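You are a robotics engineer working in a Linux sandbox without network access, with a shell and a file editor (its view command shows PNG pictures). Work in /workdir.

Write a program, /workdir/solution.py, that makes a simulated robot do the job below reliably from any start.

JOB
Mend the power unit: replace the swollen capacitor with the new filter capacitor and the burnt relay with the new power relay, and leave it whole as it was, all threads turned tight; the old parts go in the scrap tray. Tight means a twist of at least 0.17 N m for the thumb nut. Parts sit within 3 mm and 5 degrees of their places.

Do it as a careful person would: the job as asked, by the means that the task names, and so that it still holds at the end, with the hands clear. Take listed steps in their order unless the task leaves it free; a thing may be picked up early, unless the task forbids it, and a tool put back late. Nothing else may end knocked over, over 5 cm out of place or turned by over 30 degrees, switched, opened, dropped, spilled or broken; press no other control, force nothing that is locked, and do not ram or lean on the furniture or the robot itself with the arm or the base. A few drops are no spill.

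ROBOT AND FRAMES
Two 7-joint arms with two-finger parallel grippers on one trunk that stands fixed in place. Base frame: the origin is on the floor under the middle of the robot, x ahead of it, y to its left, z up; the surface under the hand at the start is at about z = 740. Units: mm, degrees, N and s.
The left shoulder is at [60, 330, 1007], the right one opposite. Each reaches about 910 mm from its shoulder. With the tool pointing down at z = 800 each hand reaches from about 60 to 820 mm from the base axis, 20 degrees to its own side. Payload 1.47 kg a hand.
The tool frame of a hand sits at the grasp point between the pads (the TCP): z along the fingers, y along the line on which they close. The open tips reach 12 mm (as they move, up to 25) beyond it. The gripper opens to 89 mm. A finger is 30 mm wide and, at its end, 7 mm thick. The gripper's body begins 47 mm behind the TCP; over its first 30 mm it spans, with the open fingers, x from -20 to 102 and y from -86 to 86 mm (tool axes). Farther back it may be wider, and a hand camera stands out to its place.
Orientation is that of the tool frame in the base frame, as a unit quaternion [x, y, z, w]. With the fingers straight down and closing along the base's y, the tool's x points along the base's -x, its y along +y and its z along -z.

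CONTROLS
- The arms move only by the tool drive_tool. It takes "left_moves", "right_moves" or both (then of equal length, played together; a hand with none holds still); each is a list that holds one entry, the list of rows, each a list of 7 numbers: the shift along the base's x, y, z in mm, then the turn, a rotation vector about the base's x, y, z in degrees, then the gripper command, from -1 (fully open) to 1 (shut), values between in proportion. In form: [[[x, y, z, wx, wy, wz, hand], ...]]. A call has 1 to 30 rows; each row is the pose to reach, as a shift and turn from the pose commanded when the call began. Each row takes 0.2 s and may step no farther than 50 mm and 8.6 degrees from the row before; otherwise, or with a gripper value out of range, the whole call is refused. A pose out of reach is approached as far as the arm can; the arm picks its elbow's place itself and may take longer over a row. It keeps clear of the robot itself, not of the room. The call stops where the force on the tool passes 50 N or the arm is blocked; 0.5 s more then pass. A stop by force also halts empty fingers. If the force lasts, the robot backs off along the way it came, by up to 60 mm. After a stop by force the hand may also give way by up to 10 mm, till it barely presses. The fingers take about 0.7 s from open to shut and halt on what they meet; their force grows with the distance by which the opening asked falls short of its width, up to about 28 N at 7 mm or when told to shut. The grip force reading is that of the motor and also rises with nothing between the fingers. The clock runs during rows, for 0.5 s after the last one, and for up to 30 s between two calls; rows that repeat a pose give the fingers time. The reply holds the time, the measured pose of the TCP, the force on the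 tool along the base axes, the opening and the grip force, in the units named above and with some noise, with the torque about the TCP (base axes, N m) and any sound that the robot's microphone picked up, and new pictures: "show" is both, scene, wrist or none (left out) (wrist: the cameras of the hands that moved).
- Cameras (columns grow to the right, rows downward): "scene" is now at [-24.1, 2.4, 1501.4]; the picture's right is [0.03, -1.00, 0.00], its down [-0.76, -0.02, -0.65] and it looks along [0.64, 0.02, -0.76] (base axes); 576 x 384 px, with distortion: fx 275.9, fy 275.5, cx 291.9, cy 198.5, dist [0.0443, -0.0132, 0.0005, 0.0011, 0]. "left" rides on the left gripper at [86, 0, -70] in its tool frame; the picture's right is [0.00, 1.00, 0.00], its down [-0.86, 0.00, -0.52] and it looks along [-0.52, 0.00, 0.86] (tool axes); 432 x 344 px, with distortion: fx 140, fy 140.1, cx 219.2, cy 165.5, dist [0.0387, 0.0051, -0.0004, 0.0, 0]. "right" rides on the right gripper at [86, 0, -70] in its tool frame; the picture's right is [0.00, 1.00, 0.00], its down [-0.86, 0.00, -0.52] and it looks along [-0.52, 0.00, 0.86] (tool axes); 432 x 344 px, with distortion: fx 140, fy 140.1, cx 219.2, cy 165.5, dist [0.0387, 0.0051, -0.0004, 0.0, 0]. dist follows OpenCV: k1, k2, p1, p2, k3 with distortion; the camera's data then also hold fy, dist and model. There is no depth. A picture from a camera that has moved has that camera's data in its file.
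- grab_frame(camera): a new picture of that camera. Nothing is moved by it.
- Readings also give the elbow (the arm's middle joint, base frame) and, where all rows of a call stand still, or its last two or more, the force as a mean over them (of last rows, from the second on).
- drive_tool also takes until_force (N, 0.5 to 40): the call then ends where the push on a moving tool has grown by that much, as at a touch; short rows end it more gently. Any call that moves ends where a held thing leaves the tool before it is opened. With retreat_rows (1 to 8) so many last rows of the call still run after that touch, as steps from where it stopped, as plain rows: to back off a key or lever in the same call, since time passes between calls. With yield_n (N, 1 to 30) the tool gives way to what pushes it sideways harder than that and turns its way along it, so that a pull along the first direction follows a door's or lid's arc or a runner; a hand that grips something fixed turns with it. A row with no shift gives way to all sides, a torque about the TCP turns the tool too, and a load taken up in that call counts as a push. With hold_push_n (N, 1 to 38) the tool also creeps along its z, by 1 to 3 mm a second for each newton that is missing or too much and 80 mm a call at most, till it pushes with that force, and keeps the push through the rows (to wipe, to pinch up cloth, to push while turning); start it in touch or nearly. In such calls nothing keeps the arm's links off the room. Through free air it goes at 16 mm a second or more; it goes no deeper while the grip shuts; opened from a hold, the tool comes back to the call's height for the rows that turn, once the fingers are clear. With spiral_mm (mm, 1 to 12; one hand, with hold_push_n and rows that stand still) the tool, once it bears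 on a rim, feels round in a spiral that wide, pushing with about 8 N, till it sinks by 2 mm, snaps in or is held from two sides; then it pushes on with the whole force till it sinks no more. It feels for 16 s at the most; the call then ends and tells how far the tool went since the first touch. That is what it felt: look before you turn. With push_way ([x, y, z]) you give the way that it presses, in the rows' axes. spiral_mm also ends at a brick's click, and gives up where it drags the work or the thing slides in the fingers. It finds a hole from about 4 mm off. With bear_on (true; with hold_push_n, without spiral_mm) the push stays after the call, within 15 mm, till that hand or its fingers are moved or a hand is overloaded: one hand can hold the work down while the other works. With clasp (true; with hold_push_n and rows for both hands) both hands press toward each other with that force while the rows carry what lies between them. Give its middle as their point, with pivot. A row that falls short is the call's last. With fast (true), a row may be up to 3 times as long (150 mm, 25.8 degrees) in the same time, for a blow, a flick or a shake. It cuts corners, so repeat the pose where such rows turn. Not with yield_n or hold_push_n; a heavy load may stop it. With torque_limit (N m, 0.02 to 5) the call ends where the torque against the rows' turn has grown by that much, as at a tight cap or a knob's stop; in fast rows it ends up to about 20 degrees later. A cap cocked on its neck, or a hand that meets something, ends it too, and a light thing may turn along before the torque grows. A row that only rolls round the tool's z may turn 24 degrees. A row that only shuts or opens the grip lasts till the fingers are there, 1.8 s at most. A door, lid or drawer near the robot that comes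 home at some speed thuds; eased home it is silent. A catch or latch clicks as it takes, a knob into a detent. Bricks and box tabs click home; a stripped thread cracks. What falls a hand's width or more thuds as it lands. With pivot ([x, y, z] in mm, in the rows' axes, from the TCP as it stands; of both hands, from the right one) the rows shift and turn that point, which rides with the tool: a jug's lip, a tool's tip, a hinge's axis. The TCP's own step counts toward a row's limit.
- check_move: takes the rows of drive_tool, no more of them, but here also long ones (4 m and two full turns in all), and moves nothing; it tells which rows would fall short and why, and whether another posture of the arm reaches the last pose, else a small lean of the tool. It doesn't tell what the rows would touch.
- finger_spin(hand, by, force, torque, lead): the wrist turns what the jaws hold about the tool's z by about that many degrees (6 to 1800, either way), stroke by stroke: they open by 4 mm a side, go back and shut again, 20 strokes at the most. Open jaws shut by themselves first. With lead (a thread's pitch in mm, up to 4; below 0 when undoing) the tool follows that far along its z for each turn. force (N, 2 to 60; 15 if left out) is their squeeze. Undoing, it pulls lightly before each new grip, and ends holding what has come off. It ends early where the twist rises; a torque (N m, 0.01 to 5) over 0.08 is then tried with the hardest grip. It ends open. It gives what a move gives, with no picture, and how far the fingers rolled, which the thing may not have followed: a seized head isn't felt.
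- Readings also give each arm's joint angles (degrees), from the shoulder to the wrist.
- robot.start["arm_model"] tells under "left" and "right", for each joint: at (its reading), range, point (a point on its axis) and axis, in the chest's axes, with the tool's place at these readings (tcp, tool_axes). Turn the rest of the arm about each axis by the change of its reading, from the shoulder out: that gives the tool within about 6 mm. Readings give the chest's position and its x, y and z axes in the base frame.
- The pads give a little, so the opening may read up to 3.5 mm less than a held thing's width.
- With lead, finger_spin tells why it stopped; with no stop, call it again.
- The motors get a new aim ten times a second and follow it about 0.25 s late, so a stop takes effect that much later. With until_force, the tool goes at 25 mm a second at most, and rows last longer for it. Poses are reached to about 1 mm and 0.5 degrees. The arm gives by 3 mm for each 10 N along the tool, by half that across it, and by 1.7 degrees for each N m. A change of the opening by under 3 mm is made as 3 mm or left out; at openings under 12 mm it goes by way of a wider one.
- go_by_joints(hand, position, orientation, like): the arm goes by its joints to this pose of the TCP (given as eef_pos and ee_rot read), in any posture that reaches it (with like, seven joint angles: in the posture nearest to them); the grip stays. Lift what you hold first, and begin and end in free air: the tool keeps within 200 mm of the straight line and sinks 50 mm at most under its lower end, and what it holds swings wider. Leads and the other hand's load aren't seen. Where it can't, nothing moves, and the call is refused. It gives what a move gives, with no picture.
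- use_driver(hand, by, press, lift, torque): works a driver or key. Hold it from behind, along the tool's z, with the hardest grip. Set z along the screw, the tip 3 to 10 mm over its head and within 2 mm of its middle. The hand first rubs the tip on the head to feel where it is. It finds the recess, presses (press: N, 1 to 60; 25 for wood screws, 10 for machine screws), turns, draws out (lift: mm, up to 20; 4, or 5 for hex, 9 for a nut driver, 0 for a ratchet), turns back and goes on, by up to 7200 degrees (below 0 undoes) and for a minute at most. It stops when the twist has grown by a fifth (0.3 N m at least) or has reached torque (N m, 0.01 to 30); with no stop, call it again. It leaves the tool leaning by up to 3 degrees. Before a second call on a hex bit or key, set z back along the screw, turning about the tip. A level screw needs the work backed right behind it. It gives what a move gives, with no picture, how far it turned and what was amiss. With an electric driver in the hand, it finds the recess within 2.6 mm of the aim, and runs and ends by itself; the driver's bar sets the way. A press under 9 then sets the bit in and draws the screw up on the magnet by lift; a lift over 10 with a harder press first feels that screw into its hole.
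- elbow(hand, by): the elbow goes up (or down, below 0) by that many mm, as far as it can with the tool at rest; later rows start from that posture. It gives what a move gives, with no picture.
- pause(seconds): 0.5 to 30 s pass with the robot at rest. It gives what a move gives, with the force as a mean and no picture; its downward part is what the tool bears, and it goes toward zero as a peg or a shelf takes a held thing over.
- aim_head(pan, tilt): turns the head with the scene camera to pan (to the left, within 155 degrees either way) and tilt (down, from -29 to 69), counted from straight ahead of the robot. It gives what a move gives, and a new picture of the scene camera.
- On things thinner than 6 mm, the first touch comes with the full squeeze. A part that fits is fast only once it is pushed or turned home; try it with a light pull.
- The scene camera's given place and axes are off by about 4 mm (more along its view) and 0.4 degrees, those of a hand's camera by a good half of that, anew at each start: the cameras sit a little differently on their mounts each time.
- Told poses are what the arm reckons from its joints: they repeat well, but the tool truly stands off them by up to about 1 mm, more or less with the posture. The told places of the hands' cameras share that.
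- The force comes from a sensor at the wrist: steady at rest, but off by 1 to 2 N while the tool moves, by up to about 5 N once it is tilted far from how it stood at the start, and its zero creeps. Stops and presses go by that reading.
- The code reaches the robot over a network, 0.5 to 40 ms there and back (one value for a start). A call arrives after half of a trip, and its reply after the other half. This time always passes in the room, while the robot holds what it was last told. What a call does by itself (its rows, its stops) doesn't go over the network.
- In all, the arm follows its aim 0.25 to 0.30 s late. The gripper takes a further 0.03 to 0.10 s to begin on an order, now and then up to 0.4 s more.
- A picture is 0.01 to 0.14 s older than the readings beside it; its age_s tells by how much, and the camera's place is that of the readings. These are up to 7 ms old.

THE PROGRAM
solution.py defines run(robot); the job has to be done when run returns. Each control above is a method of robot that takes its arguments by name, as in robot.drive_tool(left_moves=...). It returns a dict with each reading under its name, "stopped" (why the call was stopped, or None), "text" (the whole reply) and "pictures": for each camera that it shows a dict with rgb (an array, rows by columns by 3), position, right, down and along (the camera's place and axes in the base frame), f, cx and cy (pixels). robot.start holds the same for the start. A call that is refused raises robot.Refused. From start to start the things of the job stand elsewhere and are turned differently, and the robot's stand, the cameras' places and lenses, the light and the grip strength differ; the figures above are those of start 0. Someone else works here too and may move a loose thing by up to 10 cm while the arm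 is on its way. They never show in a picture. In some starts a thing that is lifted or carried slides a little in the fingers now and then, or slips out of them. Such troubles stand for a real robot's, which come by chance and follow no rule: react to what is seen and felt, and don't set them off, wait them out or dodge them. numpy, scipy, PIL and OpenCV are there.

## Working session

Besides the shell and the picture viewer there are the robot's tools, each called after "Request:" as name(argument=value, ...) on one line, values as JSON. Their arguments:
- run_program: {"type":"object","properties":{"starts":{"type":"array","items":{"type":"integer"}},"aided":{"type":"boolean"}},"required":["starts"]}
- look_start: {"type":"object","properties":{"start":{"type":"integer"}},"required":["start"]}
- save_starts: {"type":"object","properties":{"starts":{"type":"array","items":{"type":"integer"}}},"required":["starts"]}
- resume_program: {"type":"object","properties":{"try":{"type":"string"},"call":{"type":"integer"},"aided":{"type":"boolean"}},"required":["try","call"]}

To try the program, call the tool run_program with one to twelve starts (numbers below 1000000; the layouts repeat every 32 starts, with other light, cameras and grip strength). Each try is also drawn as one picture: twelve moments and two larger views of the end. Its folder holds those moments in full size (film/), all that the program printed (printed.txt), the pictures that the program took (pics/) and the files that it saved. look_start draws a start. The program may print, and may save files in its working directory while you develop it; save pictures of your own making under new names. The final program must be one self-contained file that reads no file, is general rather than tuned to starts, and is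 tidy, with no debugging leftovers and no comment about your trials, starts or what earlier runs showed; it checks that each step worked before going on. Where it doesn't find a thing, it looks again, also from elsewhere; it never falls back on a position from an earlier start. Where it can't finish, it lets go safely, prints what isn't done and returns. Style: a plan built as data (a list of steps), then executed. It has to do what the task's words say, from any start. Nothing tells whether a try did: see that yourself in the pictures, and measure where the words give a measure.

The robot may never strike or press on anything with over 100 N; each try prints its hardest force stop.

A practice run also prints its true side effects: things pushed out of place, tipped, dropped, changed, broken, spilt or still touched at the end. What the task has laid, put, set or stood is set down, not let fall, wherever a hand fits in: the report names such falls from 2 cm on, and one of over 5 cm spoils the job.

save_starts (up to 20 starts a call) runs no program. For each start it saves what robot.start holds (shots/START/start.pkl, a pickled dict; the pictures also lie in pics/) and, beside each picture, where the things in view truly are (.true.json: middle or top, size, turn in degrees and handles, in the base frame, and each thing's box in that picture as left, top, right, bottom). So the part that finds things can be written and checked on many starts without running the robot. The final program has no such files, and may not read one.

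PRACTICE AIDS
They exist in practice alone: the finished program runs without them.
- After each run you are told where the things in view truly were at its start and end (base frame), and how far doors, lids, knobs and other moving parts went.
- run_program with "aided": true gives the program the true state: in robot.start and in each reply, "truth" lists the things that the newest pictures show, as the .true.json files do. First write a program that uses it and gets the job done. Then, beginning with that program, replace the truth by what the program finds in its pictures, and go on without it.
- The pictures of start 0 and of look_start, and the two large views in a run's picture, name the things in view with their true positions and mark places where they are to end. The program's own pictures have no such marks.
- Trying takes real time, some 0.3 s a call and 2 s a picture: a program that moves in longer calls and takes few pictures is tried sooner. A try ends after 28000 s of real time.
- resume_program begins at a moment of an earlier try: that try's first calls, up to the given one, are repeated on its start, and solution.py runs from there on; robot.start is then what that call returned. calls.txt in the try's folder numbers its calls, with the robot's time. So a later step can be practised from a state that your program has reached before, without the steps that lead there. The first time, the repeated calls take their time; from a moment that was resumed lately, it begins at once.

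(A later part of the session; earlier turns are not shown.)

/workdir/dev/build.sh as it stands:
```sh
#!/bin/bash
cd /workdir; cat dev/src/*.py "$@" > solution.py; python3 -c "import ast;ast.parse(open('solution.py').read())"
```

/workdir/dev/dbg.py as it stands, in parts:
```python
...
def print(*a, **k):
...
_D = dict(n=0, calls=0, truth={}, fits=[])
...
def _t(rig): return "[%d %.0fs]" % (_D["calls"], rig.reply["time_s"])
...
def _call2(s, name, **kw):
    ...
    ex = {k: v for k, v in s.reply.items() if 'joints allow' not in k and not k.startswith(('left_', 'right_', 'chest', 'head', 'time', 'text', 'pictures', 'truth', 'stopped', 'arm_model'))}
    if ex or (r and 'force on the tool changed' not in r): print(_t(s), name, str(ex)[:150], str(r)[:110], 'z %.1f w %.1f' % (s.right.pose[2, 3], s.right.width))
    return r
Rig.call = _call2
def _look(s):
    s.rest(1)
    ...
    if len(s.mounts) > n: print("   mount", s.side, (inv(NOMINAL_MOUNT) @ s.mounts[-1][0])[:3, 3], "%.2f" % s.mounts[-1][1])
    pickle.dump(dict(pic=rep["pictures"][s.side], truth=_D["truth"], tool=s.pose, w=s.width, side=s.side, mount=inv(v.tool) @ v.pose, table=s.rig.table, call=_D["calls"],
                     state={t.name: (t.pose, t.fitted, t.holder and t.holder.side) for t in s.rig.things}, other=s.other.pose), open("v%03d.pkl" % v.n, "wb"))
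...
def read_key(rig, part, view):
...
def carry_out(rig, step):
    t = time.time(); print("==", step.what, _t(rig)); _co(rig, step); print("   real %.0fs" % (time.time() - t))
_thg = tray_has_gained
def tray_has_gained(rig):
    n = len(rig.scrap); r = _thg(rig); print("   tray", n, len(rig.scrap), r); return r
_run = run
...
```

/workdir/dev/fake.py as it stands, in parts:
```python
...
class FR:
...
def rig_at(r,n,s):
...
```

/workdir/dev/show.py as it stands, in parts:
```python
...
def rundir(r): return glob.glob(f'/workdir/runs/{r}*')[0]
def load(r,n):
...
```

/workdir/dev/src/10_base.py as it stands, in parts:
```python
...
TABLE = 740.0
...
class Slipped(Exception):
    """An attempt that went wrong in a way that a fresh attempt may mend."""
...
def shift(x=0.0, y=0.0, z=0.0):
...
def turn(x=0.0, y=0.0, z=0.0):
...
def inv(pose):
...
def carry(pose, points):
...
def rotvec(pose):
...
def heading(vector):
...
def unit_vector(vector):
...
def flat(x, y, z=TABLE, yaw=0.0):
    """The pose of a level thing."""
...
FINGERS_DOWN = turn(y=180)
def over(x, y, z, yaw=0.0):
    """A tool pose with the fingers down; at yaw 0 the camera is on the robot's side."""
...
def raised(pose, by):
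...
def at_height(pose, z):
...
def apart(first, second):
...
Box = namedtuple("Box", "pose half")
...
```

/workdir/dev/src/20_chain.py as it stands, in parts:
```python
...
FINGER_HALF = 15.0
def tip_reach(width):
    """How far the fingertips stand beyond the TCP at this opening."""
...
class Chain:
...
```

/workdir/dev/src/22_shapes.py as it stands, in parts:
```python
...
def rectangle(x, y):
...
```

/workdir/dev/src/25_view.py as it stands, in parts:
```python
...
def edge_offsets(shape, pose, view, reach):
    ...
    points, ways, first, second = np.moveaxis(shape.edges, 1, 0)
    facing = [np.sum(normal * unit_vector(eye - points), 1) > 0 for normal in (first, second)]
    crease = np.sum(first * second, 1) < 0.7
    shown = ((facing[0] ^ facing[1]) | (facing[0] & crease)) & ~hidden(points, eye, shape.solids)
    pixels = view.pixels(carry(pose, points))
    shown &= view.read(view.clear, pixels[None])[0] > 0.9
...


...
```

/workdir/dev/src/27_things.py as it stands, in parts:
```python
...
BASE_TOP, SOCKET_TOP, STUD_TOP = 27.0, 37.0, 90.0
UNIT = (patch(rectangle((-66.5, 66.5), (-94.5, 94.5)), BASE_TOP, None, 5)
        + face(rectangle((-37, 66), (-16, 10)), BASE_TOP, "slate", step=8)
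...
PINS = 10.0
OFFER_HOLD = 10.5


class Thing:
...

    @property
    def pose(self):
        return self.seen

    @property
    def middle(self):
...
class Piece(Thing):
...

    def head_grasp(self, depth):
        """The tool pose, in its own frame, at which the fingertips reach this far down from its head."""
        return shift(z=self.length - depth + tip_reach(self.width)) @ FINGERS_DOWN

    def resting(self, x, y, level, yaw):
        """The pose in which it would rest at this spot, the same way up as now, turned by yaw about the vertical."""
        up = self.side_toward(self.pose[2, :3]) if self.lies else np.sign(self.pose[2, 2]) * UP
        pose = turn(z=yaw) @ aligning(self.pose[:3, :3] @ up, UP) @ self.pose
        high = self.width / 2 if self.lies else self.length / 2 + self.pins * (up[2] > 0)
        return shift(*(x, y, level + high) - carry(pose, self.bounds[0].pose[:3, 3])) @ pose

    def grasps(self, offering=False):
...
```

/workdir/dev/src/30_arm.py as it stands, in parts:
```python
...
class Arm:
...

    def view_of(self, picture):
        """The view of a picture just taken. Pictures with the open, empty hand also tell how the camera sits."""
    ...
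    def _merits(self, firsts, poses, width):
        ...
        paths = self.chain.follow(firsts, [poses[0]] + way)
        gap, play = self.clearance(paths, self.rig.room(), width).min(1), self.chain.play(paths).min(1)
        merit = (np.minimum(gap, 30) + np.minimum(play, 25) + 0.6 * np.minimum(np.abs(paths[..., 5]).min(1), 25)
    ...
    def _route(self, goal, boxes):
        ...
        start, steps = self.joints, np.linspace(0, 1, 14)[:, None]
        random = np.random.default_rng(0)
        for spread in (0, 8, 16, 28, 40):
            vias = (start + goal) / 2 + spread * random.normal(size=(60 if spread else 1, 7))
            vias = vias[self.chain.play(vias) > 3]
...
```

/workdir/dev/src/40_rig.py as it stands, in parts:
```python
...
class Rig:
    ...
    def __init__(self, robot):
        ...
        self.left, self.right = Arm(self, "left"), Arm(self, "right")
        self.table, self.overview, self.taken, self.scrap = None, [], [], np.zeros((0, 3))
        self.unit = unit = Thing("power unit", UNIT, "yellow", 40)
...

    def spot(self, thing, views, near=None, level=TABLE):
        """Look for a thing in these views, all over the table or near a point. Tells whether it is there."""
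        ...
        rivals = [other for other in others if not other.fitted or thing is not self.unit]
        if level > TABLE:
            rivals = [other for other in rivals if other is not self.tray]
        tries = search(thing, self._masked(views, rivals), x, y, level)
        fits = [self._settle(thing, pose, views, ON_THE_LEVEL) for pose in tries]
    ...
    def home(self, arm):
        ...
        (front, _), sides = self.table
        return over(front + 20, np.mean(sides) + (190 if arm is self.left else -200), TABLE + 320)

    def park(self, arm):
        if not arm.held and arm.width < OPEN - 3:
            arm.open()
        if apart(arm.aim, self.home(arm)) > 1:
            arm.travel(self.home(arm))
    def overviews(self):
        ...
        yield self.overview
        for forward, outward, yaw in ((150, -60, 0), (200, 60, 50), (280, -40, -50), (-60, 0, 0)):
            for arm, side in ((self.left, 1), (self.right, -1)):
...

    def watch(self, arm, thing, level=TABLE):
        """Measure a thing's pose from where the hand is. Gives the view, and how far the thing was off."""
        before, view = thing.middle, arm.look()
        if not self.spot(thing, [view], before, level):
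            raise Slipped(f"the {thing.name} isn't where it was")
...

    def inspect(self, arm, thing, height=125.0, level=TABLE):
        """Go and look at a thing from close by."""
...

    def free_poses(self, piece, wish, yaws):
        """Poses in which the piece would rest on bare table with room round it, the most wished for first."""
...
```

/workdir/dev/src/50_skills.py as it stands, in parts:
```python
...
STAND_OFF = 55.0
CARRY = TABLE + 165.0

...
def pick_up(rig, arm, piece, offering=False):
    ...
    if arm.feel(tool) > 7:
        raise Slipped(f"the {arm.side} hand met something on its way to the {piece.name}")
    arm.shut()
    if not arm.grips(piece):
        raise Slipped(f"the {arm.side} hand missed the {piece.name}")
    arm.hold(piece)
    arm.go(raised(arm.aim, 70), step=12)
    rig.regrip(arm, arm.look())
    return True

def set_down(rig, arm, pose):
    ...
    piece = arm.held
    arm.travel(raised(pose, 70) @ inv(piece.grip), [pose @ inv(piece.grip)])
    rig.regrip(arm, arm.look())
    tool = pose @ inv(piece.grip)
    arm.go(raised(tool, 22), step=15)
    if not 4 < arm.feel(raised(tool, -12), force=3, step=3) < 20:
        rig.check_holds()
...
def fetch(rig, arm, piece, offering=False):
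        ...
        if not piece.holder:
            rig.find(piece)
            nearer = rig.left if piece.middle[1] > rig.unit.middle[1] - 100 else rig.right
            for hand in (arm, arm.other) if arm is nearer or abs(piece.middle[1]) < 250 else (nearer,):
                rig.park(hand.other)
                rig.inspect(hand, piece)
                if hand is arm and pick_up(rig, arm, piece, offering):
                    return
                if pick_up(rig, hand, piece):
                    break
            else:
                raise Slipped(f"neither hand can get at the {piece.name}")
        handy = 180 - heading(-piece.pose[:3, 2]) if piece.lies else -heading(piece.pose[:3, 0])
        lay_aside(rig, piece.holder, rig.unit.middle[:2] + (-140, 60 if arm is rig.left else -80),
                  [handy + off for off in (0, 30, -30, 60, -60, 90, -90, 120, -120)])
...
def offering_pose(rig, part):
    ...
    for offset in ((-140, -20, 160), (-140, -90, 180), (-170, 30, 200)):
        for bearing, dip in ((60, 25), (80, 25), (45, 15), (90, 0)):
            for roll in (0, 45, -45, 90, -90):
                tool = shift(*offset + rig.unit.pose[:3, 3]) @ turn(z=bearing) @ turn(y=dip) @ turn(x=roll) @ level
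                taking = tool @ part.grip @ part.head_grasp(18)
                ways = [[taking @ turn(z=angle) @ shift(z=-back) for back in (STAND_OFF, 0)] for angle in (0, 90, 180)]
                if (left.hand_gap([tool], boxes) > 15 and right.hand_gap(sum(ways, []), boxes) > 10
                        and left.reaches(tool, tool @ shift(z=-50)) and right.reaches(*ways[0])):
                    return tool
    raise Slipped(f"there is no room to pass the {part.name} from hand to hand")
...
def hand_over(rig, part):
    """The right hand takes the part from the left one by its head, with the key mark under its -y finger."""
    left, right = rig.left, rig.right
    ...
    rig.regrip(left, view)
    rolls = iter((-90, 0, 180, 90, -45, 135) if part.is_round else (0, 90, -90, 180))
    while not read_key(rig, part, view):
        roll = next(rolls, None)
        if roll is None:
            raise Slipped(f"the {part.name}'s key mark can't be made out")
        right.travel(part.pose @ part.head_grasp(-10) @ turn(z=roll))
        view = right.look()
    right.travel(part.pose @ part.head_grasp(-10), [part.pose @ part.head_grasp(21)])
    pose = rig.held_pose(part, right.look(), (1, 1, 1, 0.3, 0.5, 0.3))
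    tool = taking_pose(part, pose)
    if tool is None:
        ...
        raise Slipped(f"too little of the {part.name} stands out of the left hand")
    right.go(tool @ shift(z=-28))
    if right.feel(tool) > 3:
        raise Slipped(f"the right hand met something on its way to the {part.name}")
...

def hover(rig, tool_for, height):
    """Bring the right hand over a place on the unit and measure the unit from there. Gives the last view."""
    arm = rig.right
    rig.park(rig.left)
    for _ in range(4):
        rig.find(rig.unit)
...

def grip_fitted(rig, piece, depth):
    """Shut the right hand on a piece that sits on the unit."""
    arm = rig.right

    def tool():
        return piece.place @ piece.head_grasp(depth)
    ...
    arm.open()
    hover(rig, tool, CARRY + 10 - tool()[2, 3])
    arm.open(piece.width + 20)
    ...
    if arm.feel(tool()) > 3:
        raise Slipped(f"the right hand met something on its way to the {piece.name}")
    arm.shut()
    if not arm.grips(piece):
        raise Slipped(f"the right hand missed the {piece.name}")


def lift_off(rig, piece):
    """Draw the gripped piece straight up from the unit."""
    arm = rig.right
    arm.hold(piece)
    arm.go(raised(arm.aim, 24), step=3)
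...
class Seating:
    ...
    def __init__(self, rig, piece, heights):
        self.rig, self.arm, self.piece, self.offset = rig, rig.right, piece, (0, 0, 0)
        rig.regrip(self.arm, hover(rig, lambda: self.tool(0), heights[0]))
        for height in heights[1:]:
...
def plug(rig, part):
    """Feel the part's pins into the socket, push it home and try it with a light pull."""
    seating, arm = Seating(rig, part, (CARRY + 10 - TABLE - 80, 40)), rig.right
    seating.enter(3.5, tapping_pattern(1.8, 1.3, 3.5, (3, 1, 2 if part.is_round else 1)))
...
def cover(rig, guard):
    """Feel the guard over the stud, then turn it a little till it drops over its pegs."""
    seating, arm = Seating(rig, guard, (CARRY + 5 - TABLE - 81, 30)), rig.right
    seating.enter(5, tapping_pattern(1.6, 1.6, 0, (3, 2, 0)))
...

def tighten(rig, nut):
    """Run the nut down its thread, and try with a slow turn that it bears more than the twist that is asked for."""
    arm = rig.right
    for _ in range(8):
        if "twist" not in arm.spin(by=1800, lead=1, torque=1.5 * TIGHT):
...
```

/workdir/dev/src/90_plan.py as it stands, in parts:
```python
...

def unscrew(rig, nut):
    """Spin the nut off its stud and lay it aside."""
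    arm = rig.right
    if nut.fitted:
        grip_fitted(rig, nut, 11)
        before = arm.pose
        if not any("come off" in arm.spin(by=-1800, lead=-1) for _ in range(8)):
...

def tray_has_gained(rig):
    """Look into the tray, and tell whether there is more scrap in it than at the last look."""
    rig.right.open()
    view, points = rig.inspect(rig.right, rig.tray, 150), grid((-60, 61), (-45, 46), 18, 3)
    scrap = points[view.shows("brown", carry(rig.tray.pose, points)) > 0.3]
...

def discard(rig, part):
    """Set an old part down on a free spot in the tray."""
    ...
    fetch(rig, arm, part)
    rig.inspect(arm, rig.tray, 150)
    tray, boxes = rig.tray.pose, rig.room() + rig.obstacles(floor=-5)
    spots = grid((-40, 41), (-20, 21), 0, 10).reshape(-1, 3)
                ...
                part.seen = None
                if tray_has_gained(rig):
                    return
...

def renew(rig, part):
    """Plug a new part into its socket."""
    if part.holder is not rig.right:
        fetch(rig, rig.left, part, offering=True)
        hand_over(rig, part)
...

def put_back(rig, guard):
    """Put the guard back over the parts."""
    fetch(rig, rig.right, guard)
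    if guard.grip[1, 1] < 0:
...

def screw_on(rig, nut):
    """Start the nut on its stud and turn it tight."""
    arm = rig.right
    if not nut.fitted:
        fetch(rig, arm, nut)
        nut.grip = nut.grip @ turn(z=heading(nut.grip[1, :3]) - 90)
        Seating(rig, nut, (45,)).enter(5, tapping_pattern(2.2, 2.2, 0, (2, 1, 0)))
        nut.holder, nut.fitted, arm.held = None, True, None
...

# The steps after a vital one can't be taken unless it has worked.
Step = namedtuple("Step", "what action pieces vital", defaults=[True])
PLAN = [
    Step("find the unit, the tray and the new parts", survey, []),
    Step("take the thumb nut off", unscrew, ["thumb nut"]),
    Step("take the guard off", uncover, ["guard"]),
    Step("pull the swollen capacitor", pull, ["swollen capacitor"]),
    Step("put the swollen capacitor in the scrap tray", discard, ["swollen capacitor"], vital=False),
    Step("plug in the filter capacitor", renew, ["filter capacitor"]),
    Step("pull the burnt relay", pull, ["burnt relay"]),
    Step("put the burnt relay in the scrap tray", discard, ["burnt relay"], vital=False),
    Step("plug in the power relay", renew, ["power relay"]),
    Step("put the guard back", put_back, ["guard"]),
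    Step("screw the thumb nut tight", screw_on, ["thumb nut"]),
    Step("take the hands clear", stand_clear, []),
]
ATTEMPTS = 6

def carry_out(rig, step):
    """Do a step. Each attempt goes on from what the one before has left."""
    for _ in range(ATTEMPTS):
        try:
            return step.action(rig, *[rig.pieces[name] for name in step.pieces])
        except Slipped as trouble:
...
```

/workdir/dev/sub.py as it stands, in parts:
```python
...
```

```bash
cd /workdir/dev; python3 - <<'E'
from sub import *
between('27_things.py','    def head_grasp(','    def resting(','''    def head_grasp(self, depth):
        """The tool pose, in its own frame, at which the fingertips reach this far down from its head.

        The hand that takes a plug-in part leans toward the robot, as it can't reach the sockets otherwise.
        """
        head = shift(z=self.length - depth)
        if self.pins:
            head = head @ shift(x=-6) @ turn(y=-LEAN) @ shift(x=FINGER_HALF) @ turn(z=180)
        return head @ FINGERS_DOWN @ shift(z=-tip_reach(self.width))

''')
sub('27_things.py',('OFFER_HOLD = 10.5\n','OFFER_HOLD = 10.5\nLEAN = 25.0\n'))
between('40_rig.py','    def inspect(','    def free_poses(','''    def inspect(self, arm, thing, distance=125.0):
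        """Go and look at a thing from close by. Gives the view, or None if the hand can't get there."""
        self.find(thing)
        boxes, poses = self.room() + self.obstacles(), []
        for lean in (0, LEAN):
            above = shift(*thing.middle) @ turn(y=-lean) @ shift(z=distance)
            poses += sorted((above @ over(0, 0, 0, yaw) @ shift(x=back) for back in (0, 50) for yaw in range(0, 360, 45)),
                            key=lambda pose: np.linalg.norm(rotvec(pose @ inv(arm.aim))) + 2 * apart(pose, above))
        for pose in poses:
            if arm.hand_gap([pose], boxes) > 12 and arm.reaches(pose):
                self.park(arm.other)
                arm.travel(pose)
                return self.watch(arm, thing)[0]
        return None

''')
sub('40_rig.py',('def watch(self, arm, thing, level=TABLE):','def watch(self, arm, thing):'),('if not self.spot(thing, [view], before, level):','if not self.spot(thing, [view], before):'),
('def spot(self, thing, views, near=None, level=TABLE):','def spot(self, thing, views, near=None):'),
('''        if level > TABLE:
            rivals = [other for other in rivals if other is not self.tray]
''',''),('x, y, level)','x, y)'))
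sub('50_skills.py',('''    rig.regrip(arm, arm.look())
    return True''','''    if offering:
        rig.regrip(arm, arm.look())
    return True'''),
('''    arm.travel(raised(pose, 70) @ inv(piece.grip), [pose @ inv(piece.grip)])
    rig.regrip(arm, arm.look())
    tool = pose @ inv(piece.grip)
''','''    tool = pose @ inv(piece.grip)
    arm.travel(raised(tool, 70), [tool])
'''),
('''            rig.find(piece)
            nearer = rig.left if piece.middle[1] > rig.unit.middle[1] - 100 else rig.right
            for hand in (arm, arm.other) if arm is nearer or abs(piece.middle[1]) < 250 else (nearer,):
                rig.park(hand.other)
                rig.inspect(hand, piece)
                if hand is arm and pick_up(rig, arm, piece, offering):
                    return
                if pick_up(rig, hand, piece):
                    break
''','''            for hand in (arm, arm.other):
                if rig.inspect(hand, piece):
                    if hand is arm and pick_up(rig, arm, piece, offering):
                        return
                    if pick_up(rig, hand, piece):
                        break
'''),
('(-140, 60 if arm is rig.left else -80)','(-140, 30)'),
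('for bearing, dip in ((60, 25), (80, 25), (45, 15), (90, 0)):','for bearing, dip in ((60, 20), (80, 20), (40, 20), (90, 0)):'),
('''                taking = tool @ part.grip @ part.head_grasp(18)
                ways = [[taking @ turn(z=angle) @ shift(z=-back) for back in (STAND_OFF, 0)] for angle in (0, 90, 180)]
                if (left.hand_gap([tool], boxes) > 15 and right.hand_gap(sum(ways, []), boxes) > 10
                        and left.reaches(tool, tool @ shift(z=-50)) and right.reaches(*ways[0])):
''','''                ways = [[tool @ part.grip @ turn(z=angle) @ part.head_grasp(depth) for depth in (-15, 21)]
                        for angle in (0, 90, 180, 270)]
                if (left.hand_gap([tool], boxes) > 15 and right.hand_gap(sum(ways, []), boxes) > 10
                        and left.reaches(tool, tool @ shift(z=-50)) and all(right.reaches(*way) for way in ways)):
'''),
('''    rolls = iter((-90, 0, 180, 90, -45, 135) if part.is_round else (0, 90, -90, 180))
    while not read_key(rig, part, view):
        roll = next(rolls, None)
        if roll is None:
            raise Slipped(f"the {part.name}'s key mark can't be made out")
        right.travel(part.pose @ part.head_grasp(-10) @ turn(z=roll))
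        view = right.look()
    right.travel(part.pose @ part.head_grasp(-10), [part.pose @ part.head_grasp(21)])
    pose = rig.held_pose(part, right.look(), (1, 1, 1, 0.3, 0.5, 0.3))
''','''    if part.is_round:
        viewpoints = [over(0, 0, part.length + 40, 90 + angle) for angle in (60, -60, 120, -120, 180, 0)]
    else:
        viewpoints = [turn(z=angle) @ part.head_grasp(-15) for angle in (0, 90, -90, 180)]
    while not read_key(rig, part, view):
        if not viewpoints:
            raise Slipped(f"the {part.name}'s key mark can't be made out")
        right.travel(part.pose @ viewpoints.pop(0))
        view = right.look()
    ready = part.pose @ part.head_grasp(-15)
    if apart(view.tool, ready) > 3:
        right.travel(ready, [part.pose @ part.head_grasp(21)])
        view = right.look()
    pose = rig.held_pose(part, view, (1, 1, 1, 0.3, 0.5, 0.3))
'''),
('    right.go(tool @ shift(z=-28))\n','    right.go(shift(*26 * pose[:3, 2]) @ tool)\n'),
('with the key mark under its -y finger','with the key mark under one finger'),
('''def hover(rig, tool_for, height):
    """Bring the right hand over a place on the unit and measure the unit from there. Gives the last view."""
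    arm = rig.right
    rig.park(rig.left)
''','''def hover(rig, arm, tool_for, height):
    """Bring a hand over a place on the unit and measure the unit from there. Gives the last view."""
    rig.park(arm.other)
'''),
('''def grip_fitted(rig, piece, depth):
    """Shut the right hand on a piece that sits on the unit."""
    arm = rig.right

    def tool():''','''def grip_fitted(rig, arm, piece, depth):
    """Shut a hand on a piece that sits on the unit."""
    def tool():'''),
('hover(rig, tool, CARRY + 10 - tool()[2, 3])','hover(rig, arm, tool, CARRY - tool()[2, 3])'),
('''        raise Slipped(f"the right hand met something on its way to the {piece.name}")
    arm.shut()
    if not arm.grips(piece):
        raise Slipped(f"the right hand missed the {piece.name}")''','''        raise Slipped(f"the {arm.side} hand met something on its way to the {piece.name}")
    arm.shut()
    if not arm.grips(piece):
        raise Slipped(f"the {arm.side} hand missed the {piece.name}")'''),
('''def lift_off(rig, piece):
    """Draw the gripped piece straight up from the unit."""
    arm = rig.right
''','''def lift_off(arm, piece):
    """Draw the gripped piece straight up from the unit."""
'''),
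('rig, rig.right, piece, (0, 0, 0)\n        rig.regrip(self.arm, hover(rig, lambda','rig, piece.holder, piece, (0, 0, 0)\n        rig.regrip(self.arm, hover(rig, self.arm, lambda'),
('seating, arm = Seating(rig, part, (CARRY + 10 - TABLE - 80, 40)), rig.right','seating, arm = Seating(rig, part, (80, 35)), part.holder'),
('seating, arm = Seating(rig, guard, (CARRY + 5 - TABLE - 81, 30)), rig.right','seating, arm = Seating(rig, guard, (78, 30)), guard.holder'),
('''def tighten(rig, nut):''','''def tighten(arm, nut):'''),
('''asked for."""
    arm = rig.right
''','''asked for."""
'''),
('CARRY = TABLE + 165.0','CARRY = TABLE + 160.0'))
between('90_plan.py','def unscrew(','def tray_has_gained(','''def unscrew(rig, arm, nut):
    """Spin the nut off its stud and lay it aside."""
    if nut.fitted:
        grip_fitted(rig, arm, nut, 11)
        if not any("come off" in arm.spin(by=-1800, lead=-1) for _ in range(8)):
            raise Slipped("the thumb nut doesn't come off")
        arm.hold(nut, arm.pose @ inv(nut.head_grasp(11)))
        arm.go(at_height(arm.aim, CARRY), step=10)
    if nut.holder:
        lay_aside(rig, arm, rig.unit.middle[:2] + (-140, -50), [yaw - heading(nut.pose[:3, 0]) for yaw in (0, 180)])
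    rig.find(nut)


def uncover(rig, arm, guard):
    """Lift the guard off and stand it aside."""
    if guard.fitted:
        grip_fitted(rig, arm, guard, 24)
        lift_off(arm, guard)
    if guard.holder:
        lay_aside(rig, arm, rig.unit.middle[:2] + (-150, -170),
                  [yaw - heading(guard.pose[:3, 0]) for yaw in (0, -45, -90, 45)])
    rig.find(guard)


def pull(rig, arm, part):
    """Pull an old part from its socket."""
    if part.fitted:
        grip_fitted(rig, arm, part, 22)
        lift_off(arm, part)


''')
sub('90_plan.py',('''def tray_has_gained(rig):''','''def view_tray(rig, arm):
    view = rig.inspect(arm, rig.tray, 150)
    if not view:
        raise Slipped("the scrap tray is out of reach")
    return view


def tray_has_gained(rig, arm):'''),
('''    rig.right.open()
    view, points = rig.inspect(rig.right, rig.tray, 150), grid''','''    arm.open()
    view, points = view_tray(rig, arm), grid'''),
('''def discard(rig, part):''','''def discard(rig, arm, part):'''),
('''    arm = rig.right
    if part.pose is None and tray_has_gained(rig):''','''    if part.pose is None and tray_has_gained(rig, arm):'''),
('    rig.inspect(arm, rig.tray, 150)\n    tray,','    view_tray(rig, arm)\n    tray,'),
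('''                if tray_has_gained(rig):''','''                if tray_has_gained(rig, arm):'''),
('''def renew(rig, part):
    """Plug a new part into its socket."""
    if part.holder is not rig.right:
        fetch(rig, rig.left, part, offering=True)''','''def renew(rig, arm, part):
    """Plug a new part into its socket."""
    if part.holder is not arm:
        fetch(rig, arm.other, part, offering=True)'''),
('def put_back(rig, guard):','def put_back(rig, arm, guard):'),('fetch(rig, rig.right, guard)','fetch(rig, arm, guard)'),
('def screw_on(rig, nut):','def screw_on(rig, arm, nut):'),('''tight."""
    arm = rig.right
''','''tight."""
'''),('Seating(rig, nut, (45,))','Seating(rig, nut, (40,))'),('grip_fitted(rig, nut, 11)\n    tighten(rig, nut)','grip_fitted(rig, arm, nut, 11)\n    tighten(arm, nut)'))
between('90_plan.py','# The steps after a vital','ATTEMPTS = ','''# The steps after a vital one can't be taken unless it has worked.
Step = namedtuple("Step", "what action hand piece vital", defaults=[None, None, True])
PLAN = [
    Step("find the unit, the tray and the new parts", survey),
    Step("take the thumb nut off", unscrew, "left", "thumb nut"),
    Step("take the guard off", uncover, "left", "guard"),
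    Step("pull the swollen capacitor", pull, "right", "swollen capacitor"),
    Step("put the swollen capacitor in the scrap tray", discard, "right", "swollen capacitor", vital=False),
    Step("plug in the filter capacitor", renew, "right", "filter capacitor"),
    Step("pull the burnt relay", pull, "right", "burnt relay"),
    Step("put the burnt relay in the scrap tray", discard, "right", "burnt relay", vital=False),
    Step("plug in the power relay", renew, "right", "power relay"),
    Step("put the guard back", put_back, "left", "guard"),
    Step("screw the thumb nut tight", screw_on, "left", "thumb nut"),
    Step("take the hands clear", stand_clear),
]
''')
sub('90_plan.py',('''    for _ in range(ATTEMPTS):
        try:
            return step.action(rig, *[rig.pieces[name] for name in step.pieces])''','''    arguments = (getattr(rig, step.hand), rig.pieces[step.piece]) if step.piece else ()
    for _ in range(ATTEMPTS):
        try:
            return step.action(rig, *arguments)'''))
sub('dbg.py',('def tray_has_gained(rig):','def tray_has_gained(rig, arm):'),('r = _thg(rig);','r = _thg(rig, arm);'),
('''    pickle.dump(dict(pic=rep''','''    pickle.dump(dict(reply=_slim(s.rig), pic=rep'''),
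('def _look(s):','''def _slim(rig): return {k: v for k, v in rig.reply.items() if k not in ("pictures", "text")}
def _state(rig):
    return dict(reply=_slim(rig), table=rig.table, scrap=rig.scrap, taken=[tuple(b) for b in rig.taken], calls=_D["calls"],
                things={t.name: (t.seen, t.fitted, t.holder and t.holder.side, getattr(t, "grip", None)) for t in rig.things},
                arms={a.side: (a.aim, a.command, a.mounts) for a in (rig.left, rig.right)}, overview=[getattr(v, "n", 0) for v in rig.overview])
_wd = withdraw
def withdraw(arm):
    if arm.side == "right": pickle.dump(_state(arm.rig), open("trouble%03d.pkl" % _D["calls"], "wb"))
    _wd(arm)
def _look(s):'''),
('    t = time.time(); print("==", step.what, _t(rig));','    pickle.dump(_state(rig), open("step%02d.pkl" % PLAN.index(step), "wb"))\n    t = time.time(); print("==", step.what, _t(rig));'),
("'z %.1f w %.1f' % (s.right.pose[2, 3], s.right.width)","'z %.1f w %.1f' % (a.pose[2, 3], a.width)"),
('    ex = {k','    a = s.left if kw.get("hand") == "left" or "left_moves" in kw else s.right\n    ex = {k'))
E
cat >> fake.py <<'E'
def restore(g,st):
    g.table=st['table']; g.scrap=st['scrap']; g.taken=[Box(*b) for b in st['taken']]
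    for t in g.things:
        t.seen,t.fitted,h,t.grip=st['things'][t.name]
        if h: t.holder=getattr(g,h); t.holder.held=t
    for a in(g.left,g.right): a.aim,a.command,a.mounts=st['arms'][a.side]
def rig_from(r,name):
    st=pickle.load(open(f'{rundir(r)}/{name}.pkl','rb')); s=int(rundir(r).split('start')[-1]); R=FR(); R.start=dict(start(s%32)); g=Rig(R); g.reply=st['reply']; restore(g,st)
    g.overview=[load(r,n)[0] for n in st['overview']]; return g
E
cat > t12.py <<'E'
from fake import *
import time
R=FR(); R.start=dict(start(0)); g=Rig(R)
for ux,uy in((615,80),(665,180),(665,80),(615,180)):
    g.table=((ux-225,1095),(uy-395,uy+360)); g.poster.seen=flat(ux+130,uy-48); g.unit.seen=flat(ux,uy)
    for n in('filter capacitor','power relay'):
        p=g.pieces[n]; p.holder=None; p.seen=lying(500,200,740+p.width/2,170); c,tool=min(p.grasps(True),key=lambda e:e[0])
        p.grip=inv(tool)@p.seen; p.holder=g.left; g.left.held=p; g.reply['left_width']=p.width; g.reply['right_width']=p.width+22
        t=time.time(); T=offering_pose(g,p); P=T@p.grip; g.reply['left_eef_pos']=T[:3,3]; g.reply['left_ee_rot']=Rot.from_matrix(T[:3,:3]).as_quat()
        tk=taking_pose(p,P); dep=[d for d in np.arange(21,9,-.5) if tk is not None and apart(P@p.head_grasp(d),tk)<.01]
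        print(ux,uy,n[:5],carry(P,(0,0,15))-(ux,uy,740),heading(-P[:3,2]).__round__(),T[:3,2],'%.1f'%(time.time()-t),dep,g.left.postures_for([T])[1][:1],[g.right.postures_for([P@turn(z=a)@p.head_grasp(d) for d in(-15,21)])[1][:1].round() for a in(0,90,180,270)])
        p.holder=None; g.left.held=None; p.seen=None
E
python3 t12.py
```

```text
615 80 filte [-139.06  -18.37  159.32] 60 [-0.17 -0.3  -0.94] 0.1 [np.float64(21.0)] [88.64] [array([79.]), array([80.]), array([65.]), array([56.])]
615 80 power [-140.47  -20.81  160.34] 60 [-0.17 -0.3  -0.94] 0.1 [np.float64(21.0)] [88.64] [array([79.]), array([81.]), array([66.]), array([56.])]
665 180 filte [-139.06  -18.37  159.32] 60 [-0.17 -0.3  -0.94] 0.1 [np.float64(21.0)] [88.25] [array([78.]), array([71.]), array([75.]), array([60.])]
665 180 power [-140.47  -20.81  160.34] 60 [-0.17 -0.3  -0.94] 0.1 [np.float64(21.0)] [88.27] [array([78.]), array([71.]), array([75.]), array([60.])]
665 80 filte [-139.06  -18.37  159.32] 60 [-0.17 -0.3  -0.94] 0.1 [np.float64(21.0)] [88.34] [array([79.]), array([81.]), array([43.]), array([61.])]
665 80 power [-140.47  -20.81  160.34] 60 [-0.17 -0.3  -0.94] 0.1 [np.float64(21.0)] [88.36] [array([79.]), array([79.]), array([44.]), array([61.])]
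615 180 filte [-139.06  -18.37  159.32] 60 [-0.17 -0.3  -0.94] 0.1 [np.float64(21.0)] [88.86] [array([78.]), array([78.]), array([80.]), array([55.])]
615 180 power [-140.47  -20.81  160.34] 60 [-0.17 -0.3  -0.94] 0.1 [np.float64(21.0)] [88.8] [array([78.]), array([77.]), array([80.]), array([55.])]
```

```bash
cd /workdir/dev; ./build.sh dev/dbg.py; python3 -m pyflakes ../solution.py 2>&1 | head
```

```text
python3.13: No module named pyflakes
```

Request:
run_program(starts=[1], aided=true)

```text
start 1: the program ran to its end; ended at 328 s after 61 calls; force stops 0; side effects: psu guard is still touched; picture: runs/014_start1/film.png
truly, at the start (base frame, mm): vented guard middle [665.0, 82.0, 795.0], turned -90.0 degrees; filter capacitor middle [530.0, 141.0, 755.0], turned -57.0 degrees; power relay middle [673.0, 276.0, 753.0], turned 155.0 degrees; thumb nut middle [665.0, 82.0, 829.0], turned -90.0 degrees; psu scrap top [690.0, -87.0, 744.0], turned -6.0 degrees; power unit middle [665.0, 130.0, 785.0], turned -90.0 degrees; spares holder middle [631.0, 371.0, 747.0], turned -82.0 degrees; scrap tray middle [690.0, -87.0, 751.0], turned -6.0 degrees
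truly, at the end (base frame, mm): vented guard middle [664.0, 82.0, 924.0], turned -90.0 degrees; filter capacitor middle [530.0, 141.0, 755.0], turned -57.0 degrees; power relay middle [673.0, 276.0, 753.0], turned 155.0 degrees; thumb nut middle [526.0, 44.0, 746.0], turned 92.0 degrees; swollen capacitor middle [696.0, 82.0, 791.0], turned -90.0 degrees; burnt relay middle [634.0, 82.0, 788.0], turned -90.0 degrees; psu scrap top [690.0, -87.0, 744.0], turned -6.0 degrees; power unit middle [665.0, 130.0, 785.0], turned -90.0 degrees; scrap tray middle [690.0, -87.0, 751.0], turned -6.0 degrees; leaflet middle [945.0, 121.0, 873.0], turned -95.0 degrees; spares holder middle [631.0, 371.0, 747.0], turned -82.0 degrees
take the guard off: the left arm has no free way to [525. -75. 864.]
take the guard off: the left arm has no free way to [525. -75. 864.]
take the guard off: the left arm has no free way to [525. -75. 864.]
take the guard off: the left arm has no free way to [525. -75. 864.]
take the guard off: the left arm has no free way to [525. -75. 864.]
take the guard off: the left arm has no free way to [525. -75. 864.]
Can't take the guard off: 6 attempts went wrong.
clearing the left hand: the left arm has no free way to [540. -75. 864.]
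Not done: take the guard off; pull the swollen capacitor; put the swollen capacitor in the scrap tray; plug in the filter capacitor; pull the burnt relay; put the burnt relay in the scrap tray; plug in the power relay; put the guard back; screw the thumb nut tight; take the hands clear
```

```bash
cd /workdir; cut -c1-190 runs/014_start1/log.txt | grep -v mount
```

```text
== find the unit, the tray and the new parts [0 0s]
[10 13s] v2 spot power unit at [663.4 129.7 784.7] yaw -90.6 tilt 0 ERR [-1.6 -0.3 -0.3] yaw -0.6 (tilt 0) [1.24, 1.08, 0.31] 0.5s
[10 13s] v2 spot scrap tray at [687.  -86.4 750.5] yaw -5.4 tilt 0 ERR [-3.   0.6 -0.5] yaw 0.6 (tilt 0) [1.54, 1.53, 0.87] 0.3s
[10 13s] v2 spot poster at [850.1 129.3 751.4] yaw -94.9 tilt 0 [1.39, 1.09, 1.02] 1.0s
[10 13s] v2 spot filter capacitor at [530.2 140.6 754. ] yaw -57.9 tilt 90 ERR [ 0.2 -0.4 -1. ] yaw -0.9 (tilt 90) [1.16, 1.0, 0.68] 1.4s
[10 13s] v2 spot power relay at [670.2 277.  753. ] yaw 158.1 tilt 90 ERR [-2.8  1.   0. ] yaw 3.1 (tilt 90) [1.24, 1.16, 1.12] 1.0s
   real 15s
== take the thumb nut off [10 13s]
[17 28s] v3 spot power unit at [663.1 129.6 785.1] yaw -91.1 tilt 0 ERR [-1.9 -0.4  0.1] yaw -1.1 (tilt 0) [1.35, 1.28, 0.83] 0.2s
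[22 35s] shut left 22.4 grip 27.6 [-0.4  2.4  0.3]
[23 100s] finger_spin {'fingers rolled': -1030.0, 'strokes': 6} None z 853.5 w 34.3
[24 173s] finger_spin {'fingers rolled': -920.0, 'strokes': 6} None z 856.7 w 34.3
[25 203s] finger_spin {'fingers rolled': -360.0, 'strokes': 3} it has come off its thread and is still held z 862.6 w 22.4
   real 172s
== take the guard off [35 225s]
[40 230s] v4 spot power unit at [664.5 129.8 784.9] yaw -89.8 tilt 0 ERR [-0.5 -0.2 -0.1] yaw 0.2 (tilt 0) [1.38, 1.38, 0.64] 0.2s
[45 237s] shut left 55.9 grip 28.0 [-0.1  0.   0.6]
take the guard off: the left arm has no free way to [525. -75. 864.]
take the guard off: the left arm has no free way to [525. -75. 864.]
take the guard off: the left arm has no free way to [525. -75. 864.]
take the guard off: the left arm has no free way to [525. -75. 864.]
take the guard off: the left arm has no free way to [525. -75. 864.]
take the guard off: the left arm has no free way to [525. -75. 864.]
Can't take the guard off: 6 attempts went wrong.
clearing the left hand: the left arm has no free way to [540. -75. 864.]
Not done: take the guard off; pull the swollen capacitor; put the swollen capacitor in the scrap tray; plug in the filter capacitor; pull the burnt relay; put the burnt relay in the scrap tr
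```

```bash
cd /workdir/dev; ls ../runs/014_start1 | tr '\n' ' '; cat > t12.py <<'E'
from fake import *
g=rig_from('014',sorted(glob.glob('/workdir/runs/014_start1/trouble*'))[0].split('/')[-1][:-4]); L=g.left; gd=L.held
print(L.joints,g.right.joints)
B=g.room()+g.obstacles()
for p in g.free_poses(gd,g.unit.middle[:2]+(-150,-170),[0,-45,-90,45])[:400:3]:
    way=[raised(p,u)@inv(gd.grip) for u in(70,0)]
    if L.reaches(*way): break
G,m=L.postures_for(way); print(G[:3],m[:3])
for goal in G[:2]:
    P=L.joints+np.linspace(0,1,14)[:,None]*(goal-L.joints); print(np.round(L.clearance(P,B,shun_other=True)), np.round(L.clearance(P,B)))
E
python3 t12.py; python3 show.py 014_start1 3 4
```

```text
calls.txt f002_filter_.pkl f002_poster.pkl f002_power_r.pkl f002_power_u.pkl f002_scrap_t.pkl f003_power_u.pkl f004_power_u.pkl film film.png log.txt pics printed.txt solution.py step00.pkl step01.pkl step02.pkl trouble047.pkl trouble049.pkl trouble051.pkl trouble053.pkl trouble055.pkl trouble057.pkl trouble059.pkl v001.pkl v002.pkl v003.pkl v004.pkl [   7.1   42.6   23.9   70.2  -16.8   70.6 -149. ] [  40.1   -2.3   -8.6  104.3   -0.4   78.1 -148.4]
[[ 42.12  34.03  -1.34  86.93   0.87  59.06 130.69]
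 [ 38.25  34.08   3.66  86.92  -2.39  59.09 132.63]
 [ 38.2   34.08   3.72  86.92  -2.43  59.09 132.65]] [88.71 88.21 88.2 ]
[ 14.  11.  14.   5. -11. -26. -41. -55. -67. -74. -72. -71. -68. -61.] [14. 11. 14.  9.  8. 18. 35. 53. 50. 49. 47. 46. 45. 44.]
[ 14.  12.  15.   7.  -8. -23. -38. -52. -64. -72. -72. -69. -67. -61.] [14. 12. 15. 10.  7. 20. 35. 56. 53. 51. 49. 47. 45. 44.]
```

View /workdir/v/m.png

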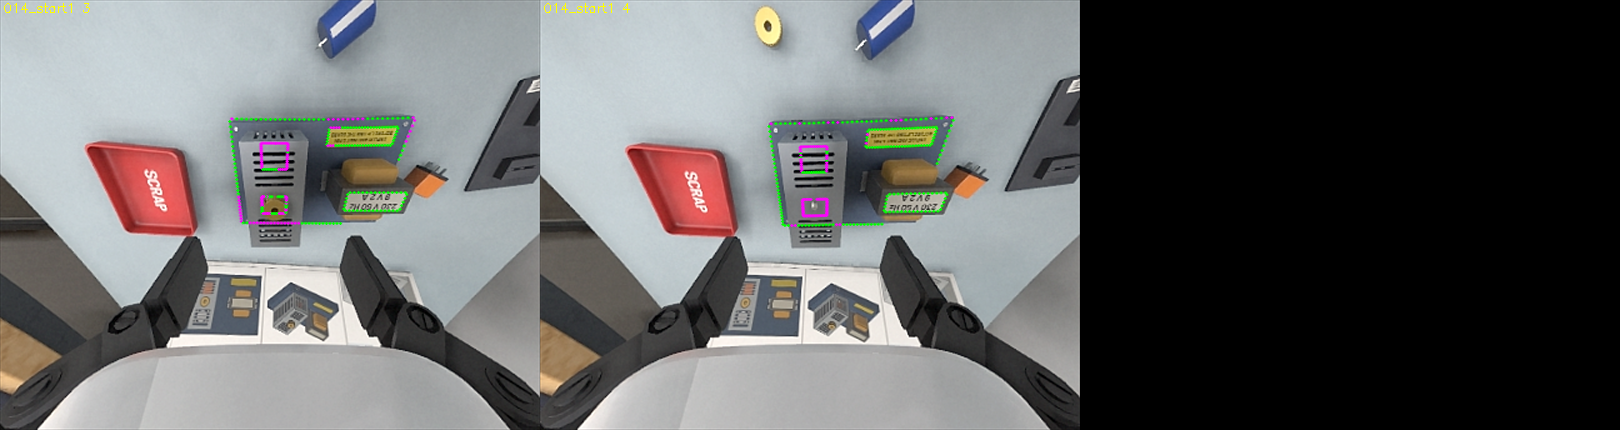

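```bash
cd /workdir/dev; cat > t12.py <<'E'
from fake import *
ims=[]
for r,n,U in(('014',3,flat(665,130)),('013_start0',3,flat(615,80))):
    v,d=load(r,n)
    ims.append(orth(v,U@shift(-67,0,0)@turn(y=-90),0,(-15,45),(-105,105),.25))
    ims.append(orth(v,U,27,(-85,-25),(-105,105),.25))
v,d=load('013_start0',11); ims.append(orth(v,flat(615,80)@shift(0,95,0)@turn(x=-90)@turn(z=-90),0,(-15,45),(-105,105),.25))
sheet(ims,2)
E
python3 t12.py
```

```text
(no output)
```

View /workdir/v/m.png

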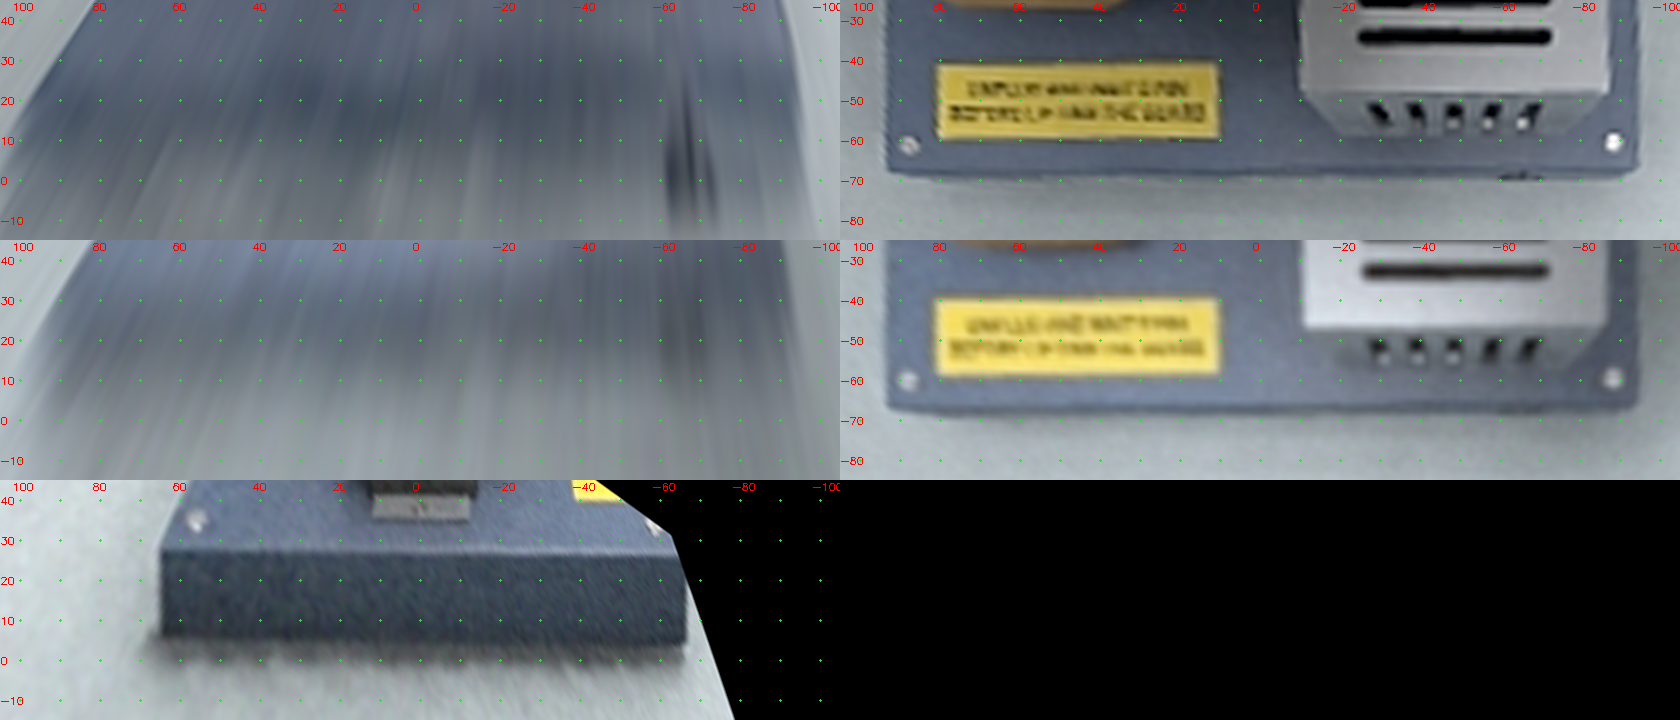

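```bash
cd /workdir/dev; python3 - <<'E'
from sub import *
sub('27_things.py',('UNIT = (patch(rectangle((-66.5, 66.5), (-94.5, 94.5)), BASE_TOP, None, 5)','UNIT = (prism(rectangle((-65, 65), (-94.7, 94.7)), (5, BASE_TOP), step=5)'))
sub('25_view.py',('''    facing = [np.sum(normal * unit_vector(eye - points), 1) > 0 for normal in (first, second)]
    crease = np.sum(first * second, 1) < 0.7
    shown = ((facing[0] ^ facing[1]) | (facing[0] & crease)) & ~hidden(points, eye, shape.solids)
''','''    facing = np.array([np.sum(normal * unit_vector(eye - points), 1) for normal in (first, second)])
    crease = (np.sum(first * second, 1) < 0.7) & (facing.min(0) > 0.2)
    shown = (((facing[0] > 0) ^ (facing[1] > 0)) | crease) & ~hidden(points, eye, shape.solids)
'''))
sub('40_rig.py',('''        return over(front + 20, np.mean(sides) + (190 if arm is self.left else -200), TABLE + 320)''','''        return over(front, np.mean(sides) + (200 if arm is self.left else -330), TABLE + 320)'''),
('        if apart(arm.aim, self.home(arm)) > 1:','        if not arm.parked:'),
('((150, -60, 0), (200, 60, 50), (280, -40, -50), (-60, 0, 0))','((150, -120, 0), (200, 0, 50), (280, -100, -50), (-60, -100, 0))'),
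('        self.table, self.overview,','        self.random = np.random.default_rng(0)\n        self.table, self.overview,'))
sub('30_arm.py',('''    def view_of(self''','''    @property
    def parked(self):
        return apart(self.aim, self.rig.home(self)) < 1

    def view_of(self'''),
('gap, play = self.clearance(paths, self.rig.room(), width).min(1), self.chain.play(paths).min(1)','gap = self.clearance(paths, self.rig.room(), width, self.other.parked).min(1)\n        play = self.chain.play(paths).min(1)'),
('        random = np.random.default_rng(0)\n',''),('spread * random.normal','spread * self.rig.random.normal'))
E
cat > t12.py <<'E'
from fake import *
for r,ns in(('014',(3,4)),('013_start0',(3,5,7)),('012',(3,5,7)),('013_start2',(3,))):
  for n in ns:
    g,v,d=rig_at(r,n,0); t=d['truth']['power unit']
    ok=g.spot(g.unit,[v],g.unit.middle); U=g.unit.seen; print(r,n,U[:3,3]-[*t['centre'][:2],740],rotvec(U),t['yaw'])
E
python3 t12.py; cat >> dbg.py <<'E'
_RESUME = None
if _RESUME:
    def run(robot):
        global PLAN
        d, step, ov = _RESUME
        st = pickle.load(open("/workdir/runs/%s/step%02d.pkl" % (d, step), "rb")); robot.start.setdefault("arm_model", pickle.load(open("/workdir/shots/0/start.pkl", "rb"))["arm_model"]) if False else None
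E
sed -i '/^_RESUME = None/,$d' dbg.py; ./build.sh dev/dbg.py
```

```text
014 3 [-0.36  0.11 -0.24] [-0.03 -0.09  0.29] -90.0
014 4 [-0.32 -0.07  0.09] [-0.03 -0.11  0.35] -90.0
013_start0 3 [0.78 0.37 0.27] [ 0.07 -0.2   0.45] -90.0
013_start0 5 [0.57 0.24 0.3 ] [ 0.07 -0.13  0.28] -90.0
013_start0 7 [ 0.12 -0.13  0.83] [0.19 0.05 0.15] -90.0
012 3 [0.55 0.43 0.03] [ 0.05 -0.23  0.27] -90.0
012 5 [0.6  0.58 0.21] [ 0.04 -0.16  0.42] -90.0
012 7 [ 0.19 -0.5   0.74] [-0.01 -0.06  0.07] -90.0
013_start2 3 [ 1.04 -0.29  0.09] [ 0.05 -0.29 -0.17] -90.0
```

Request:
run_program(starts=[1], aided=true)

```text
start 1: the program ran to its end; ended at 933 s after 365 calls; force stops 0; side effects: none; picture: runs/015_start1/film.png
truly, at the start (base frame, mm): vented guard middle [665.0, 82.0, 795.0], turned -90.0 degrees; filter capacitor middle [530.0, 141.0, 755.0], turned -57.0 degrees; power relay middle [673.0, 276.0, 753.0], turned 155.0 degrees; thumb nut middle [665.0, 82.0, 829.0], turned -90.0 degrees; psu scrap top [690.0, -87.0, 744.0], turned -6.0 degrees; power unit middle [665.0, 130.0, 785.0], turned -90.0 degrees; spares holder middle [631.0, 371.0, 747.0], turned -82.0 degrees; scrap tray middle [690.0, -87.0, 751.0], turned -6.0 degrees
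truly, at the end (base frame, mm): vented guard middle [525.0, -76.0, 768.0], turned 180.0 degrees; filter capacitor middle [514.0, 250.0, 755.0], turned 26.0 degrees; power relay middle [673.0, 276.0, 753.0], turned 155.0 degrees; thumb nut middle [525.0, 45.0, 746.0], turned 85.0 degrees; swollen capacitor middle [666.0, -85.0, 759.0], turned -95.0 degrees; burnt relay middle [632.0, 81.0, 788.0], turned -91.0 degrees; psu scrap top [690.0, -87.0, 744.0], turned -6.0 degrees; microfibre cloth middle [623.0, -462.0, 853.0], its own corners [[530.0, -365.0, 853.0], [524.0, -550.0, 853.0], [710.0, -557.0, 853.0], [716.0, -372.0, 853.0]], 100% lying open; spares holder middle [631.0, 371.0, 747.0], turned -82.0 degrees; power unit middle [664.0, 129.0, 785.0], turned -91.0 degrees; scrap tray middle [690.0, -87.0, 751.0], turned -6.0 degrees
plug in the filter capacitor: the right arm's move was refused: it found no way there; nothing moved
plug in the filter capacitor: the filter capacitor found no way in
plug in the filter capacitor: the filter capacitor found no way in
plug in the filter capacitor: the filter capacitor found no way in
plug in the filter capacitor: the filter capacitor found no way in
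plug in the filter capacitor: the filter capacitor found no way in
Can't plug in the filter capacitor: 6 attempts went wrong.
Not done: plug in the filter capacitor; pull the burnt relay; put the burnt relay in the scrap tray; plug in the power relay; put the guard back; screw the thumb nut tight; take the hands clear
```

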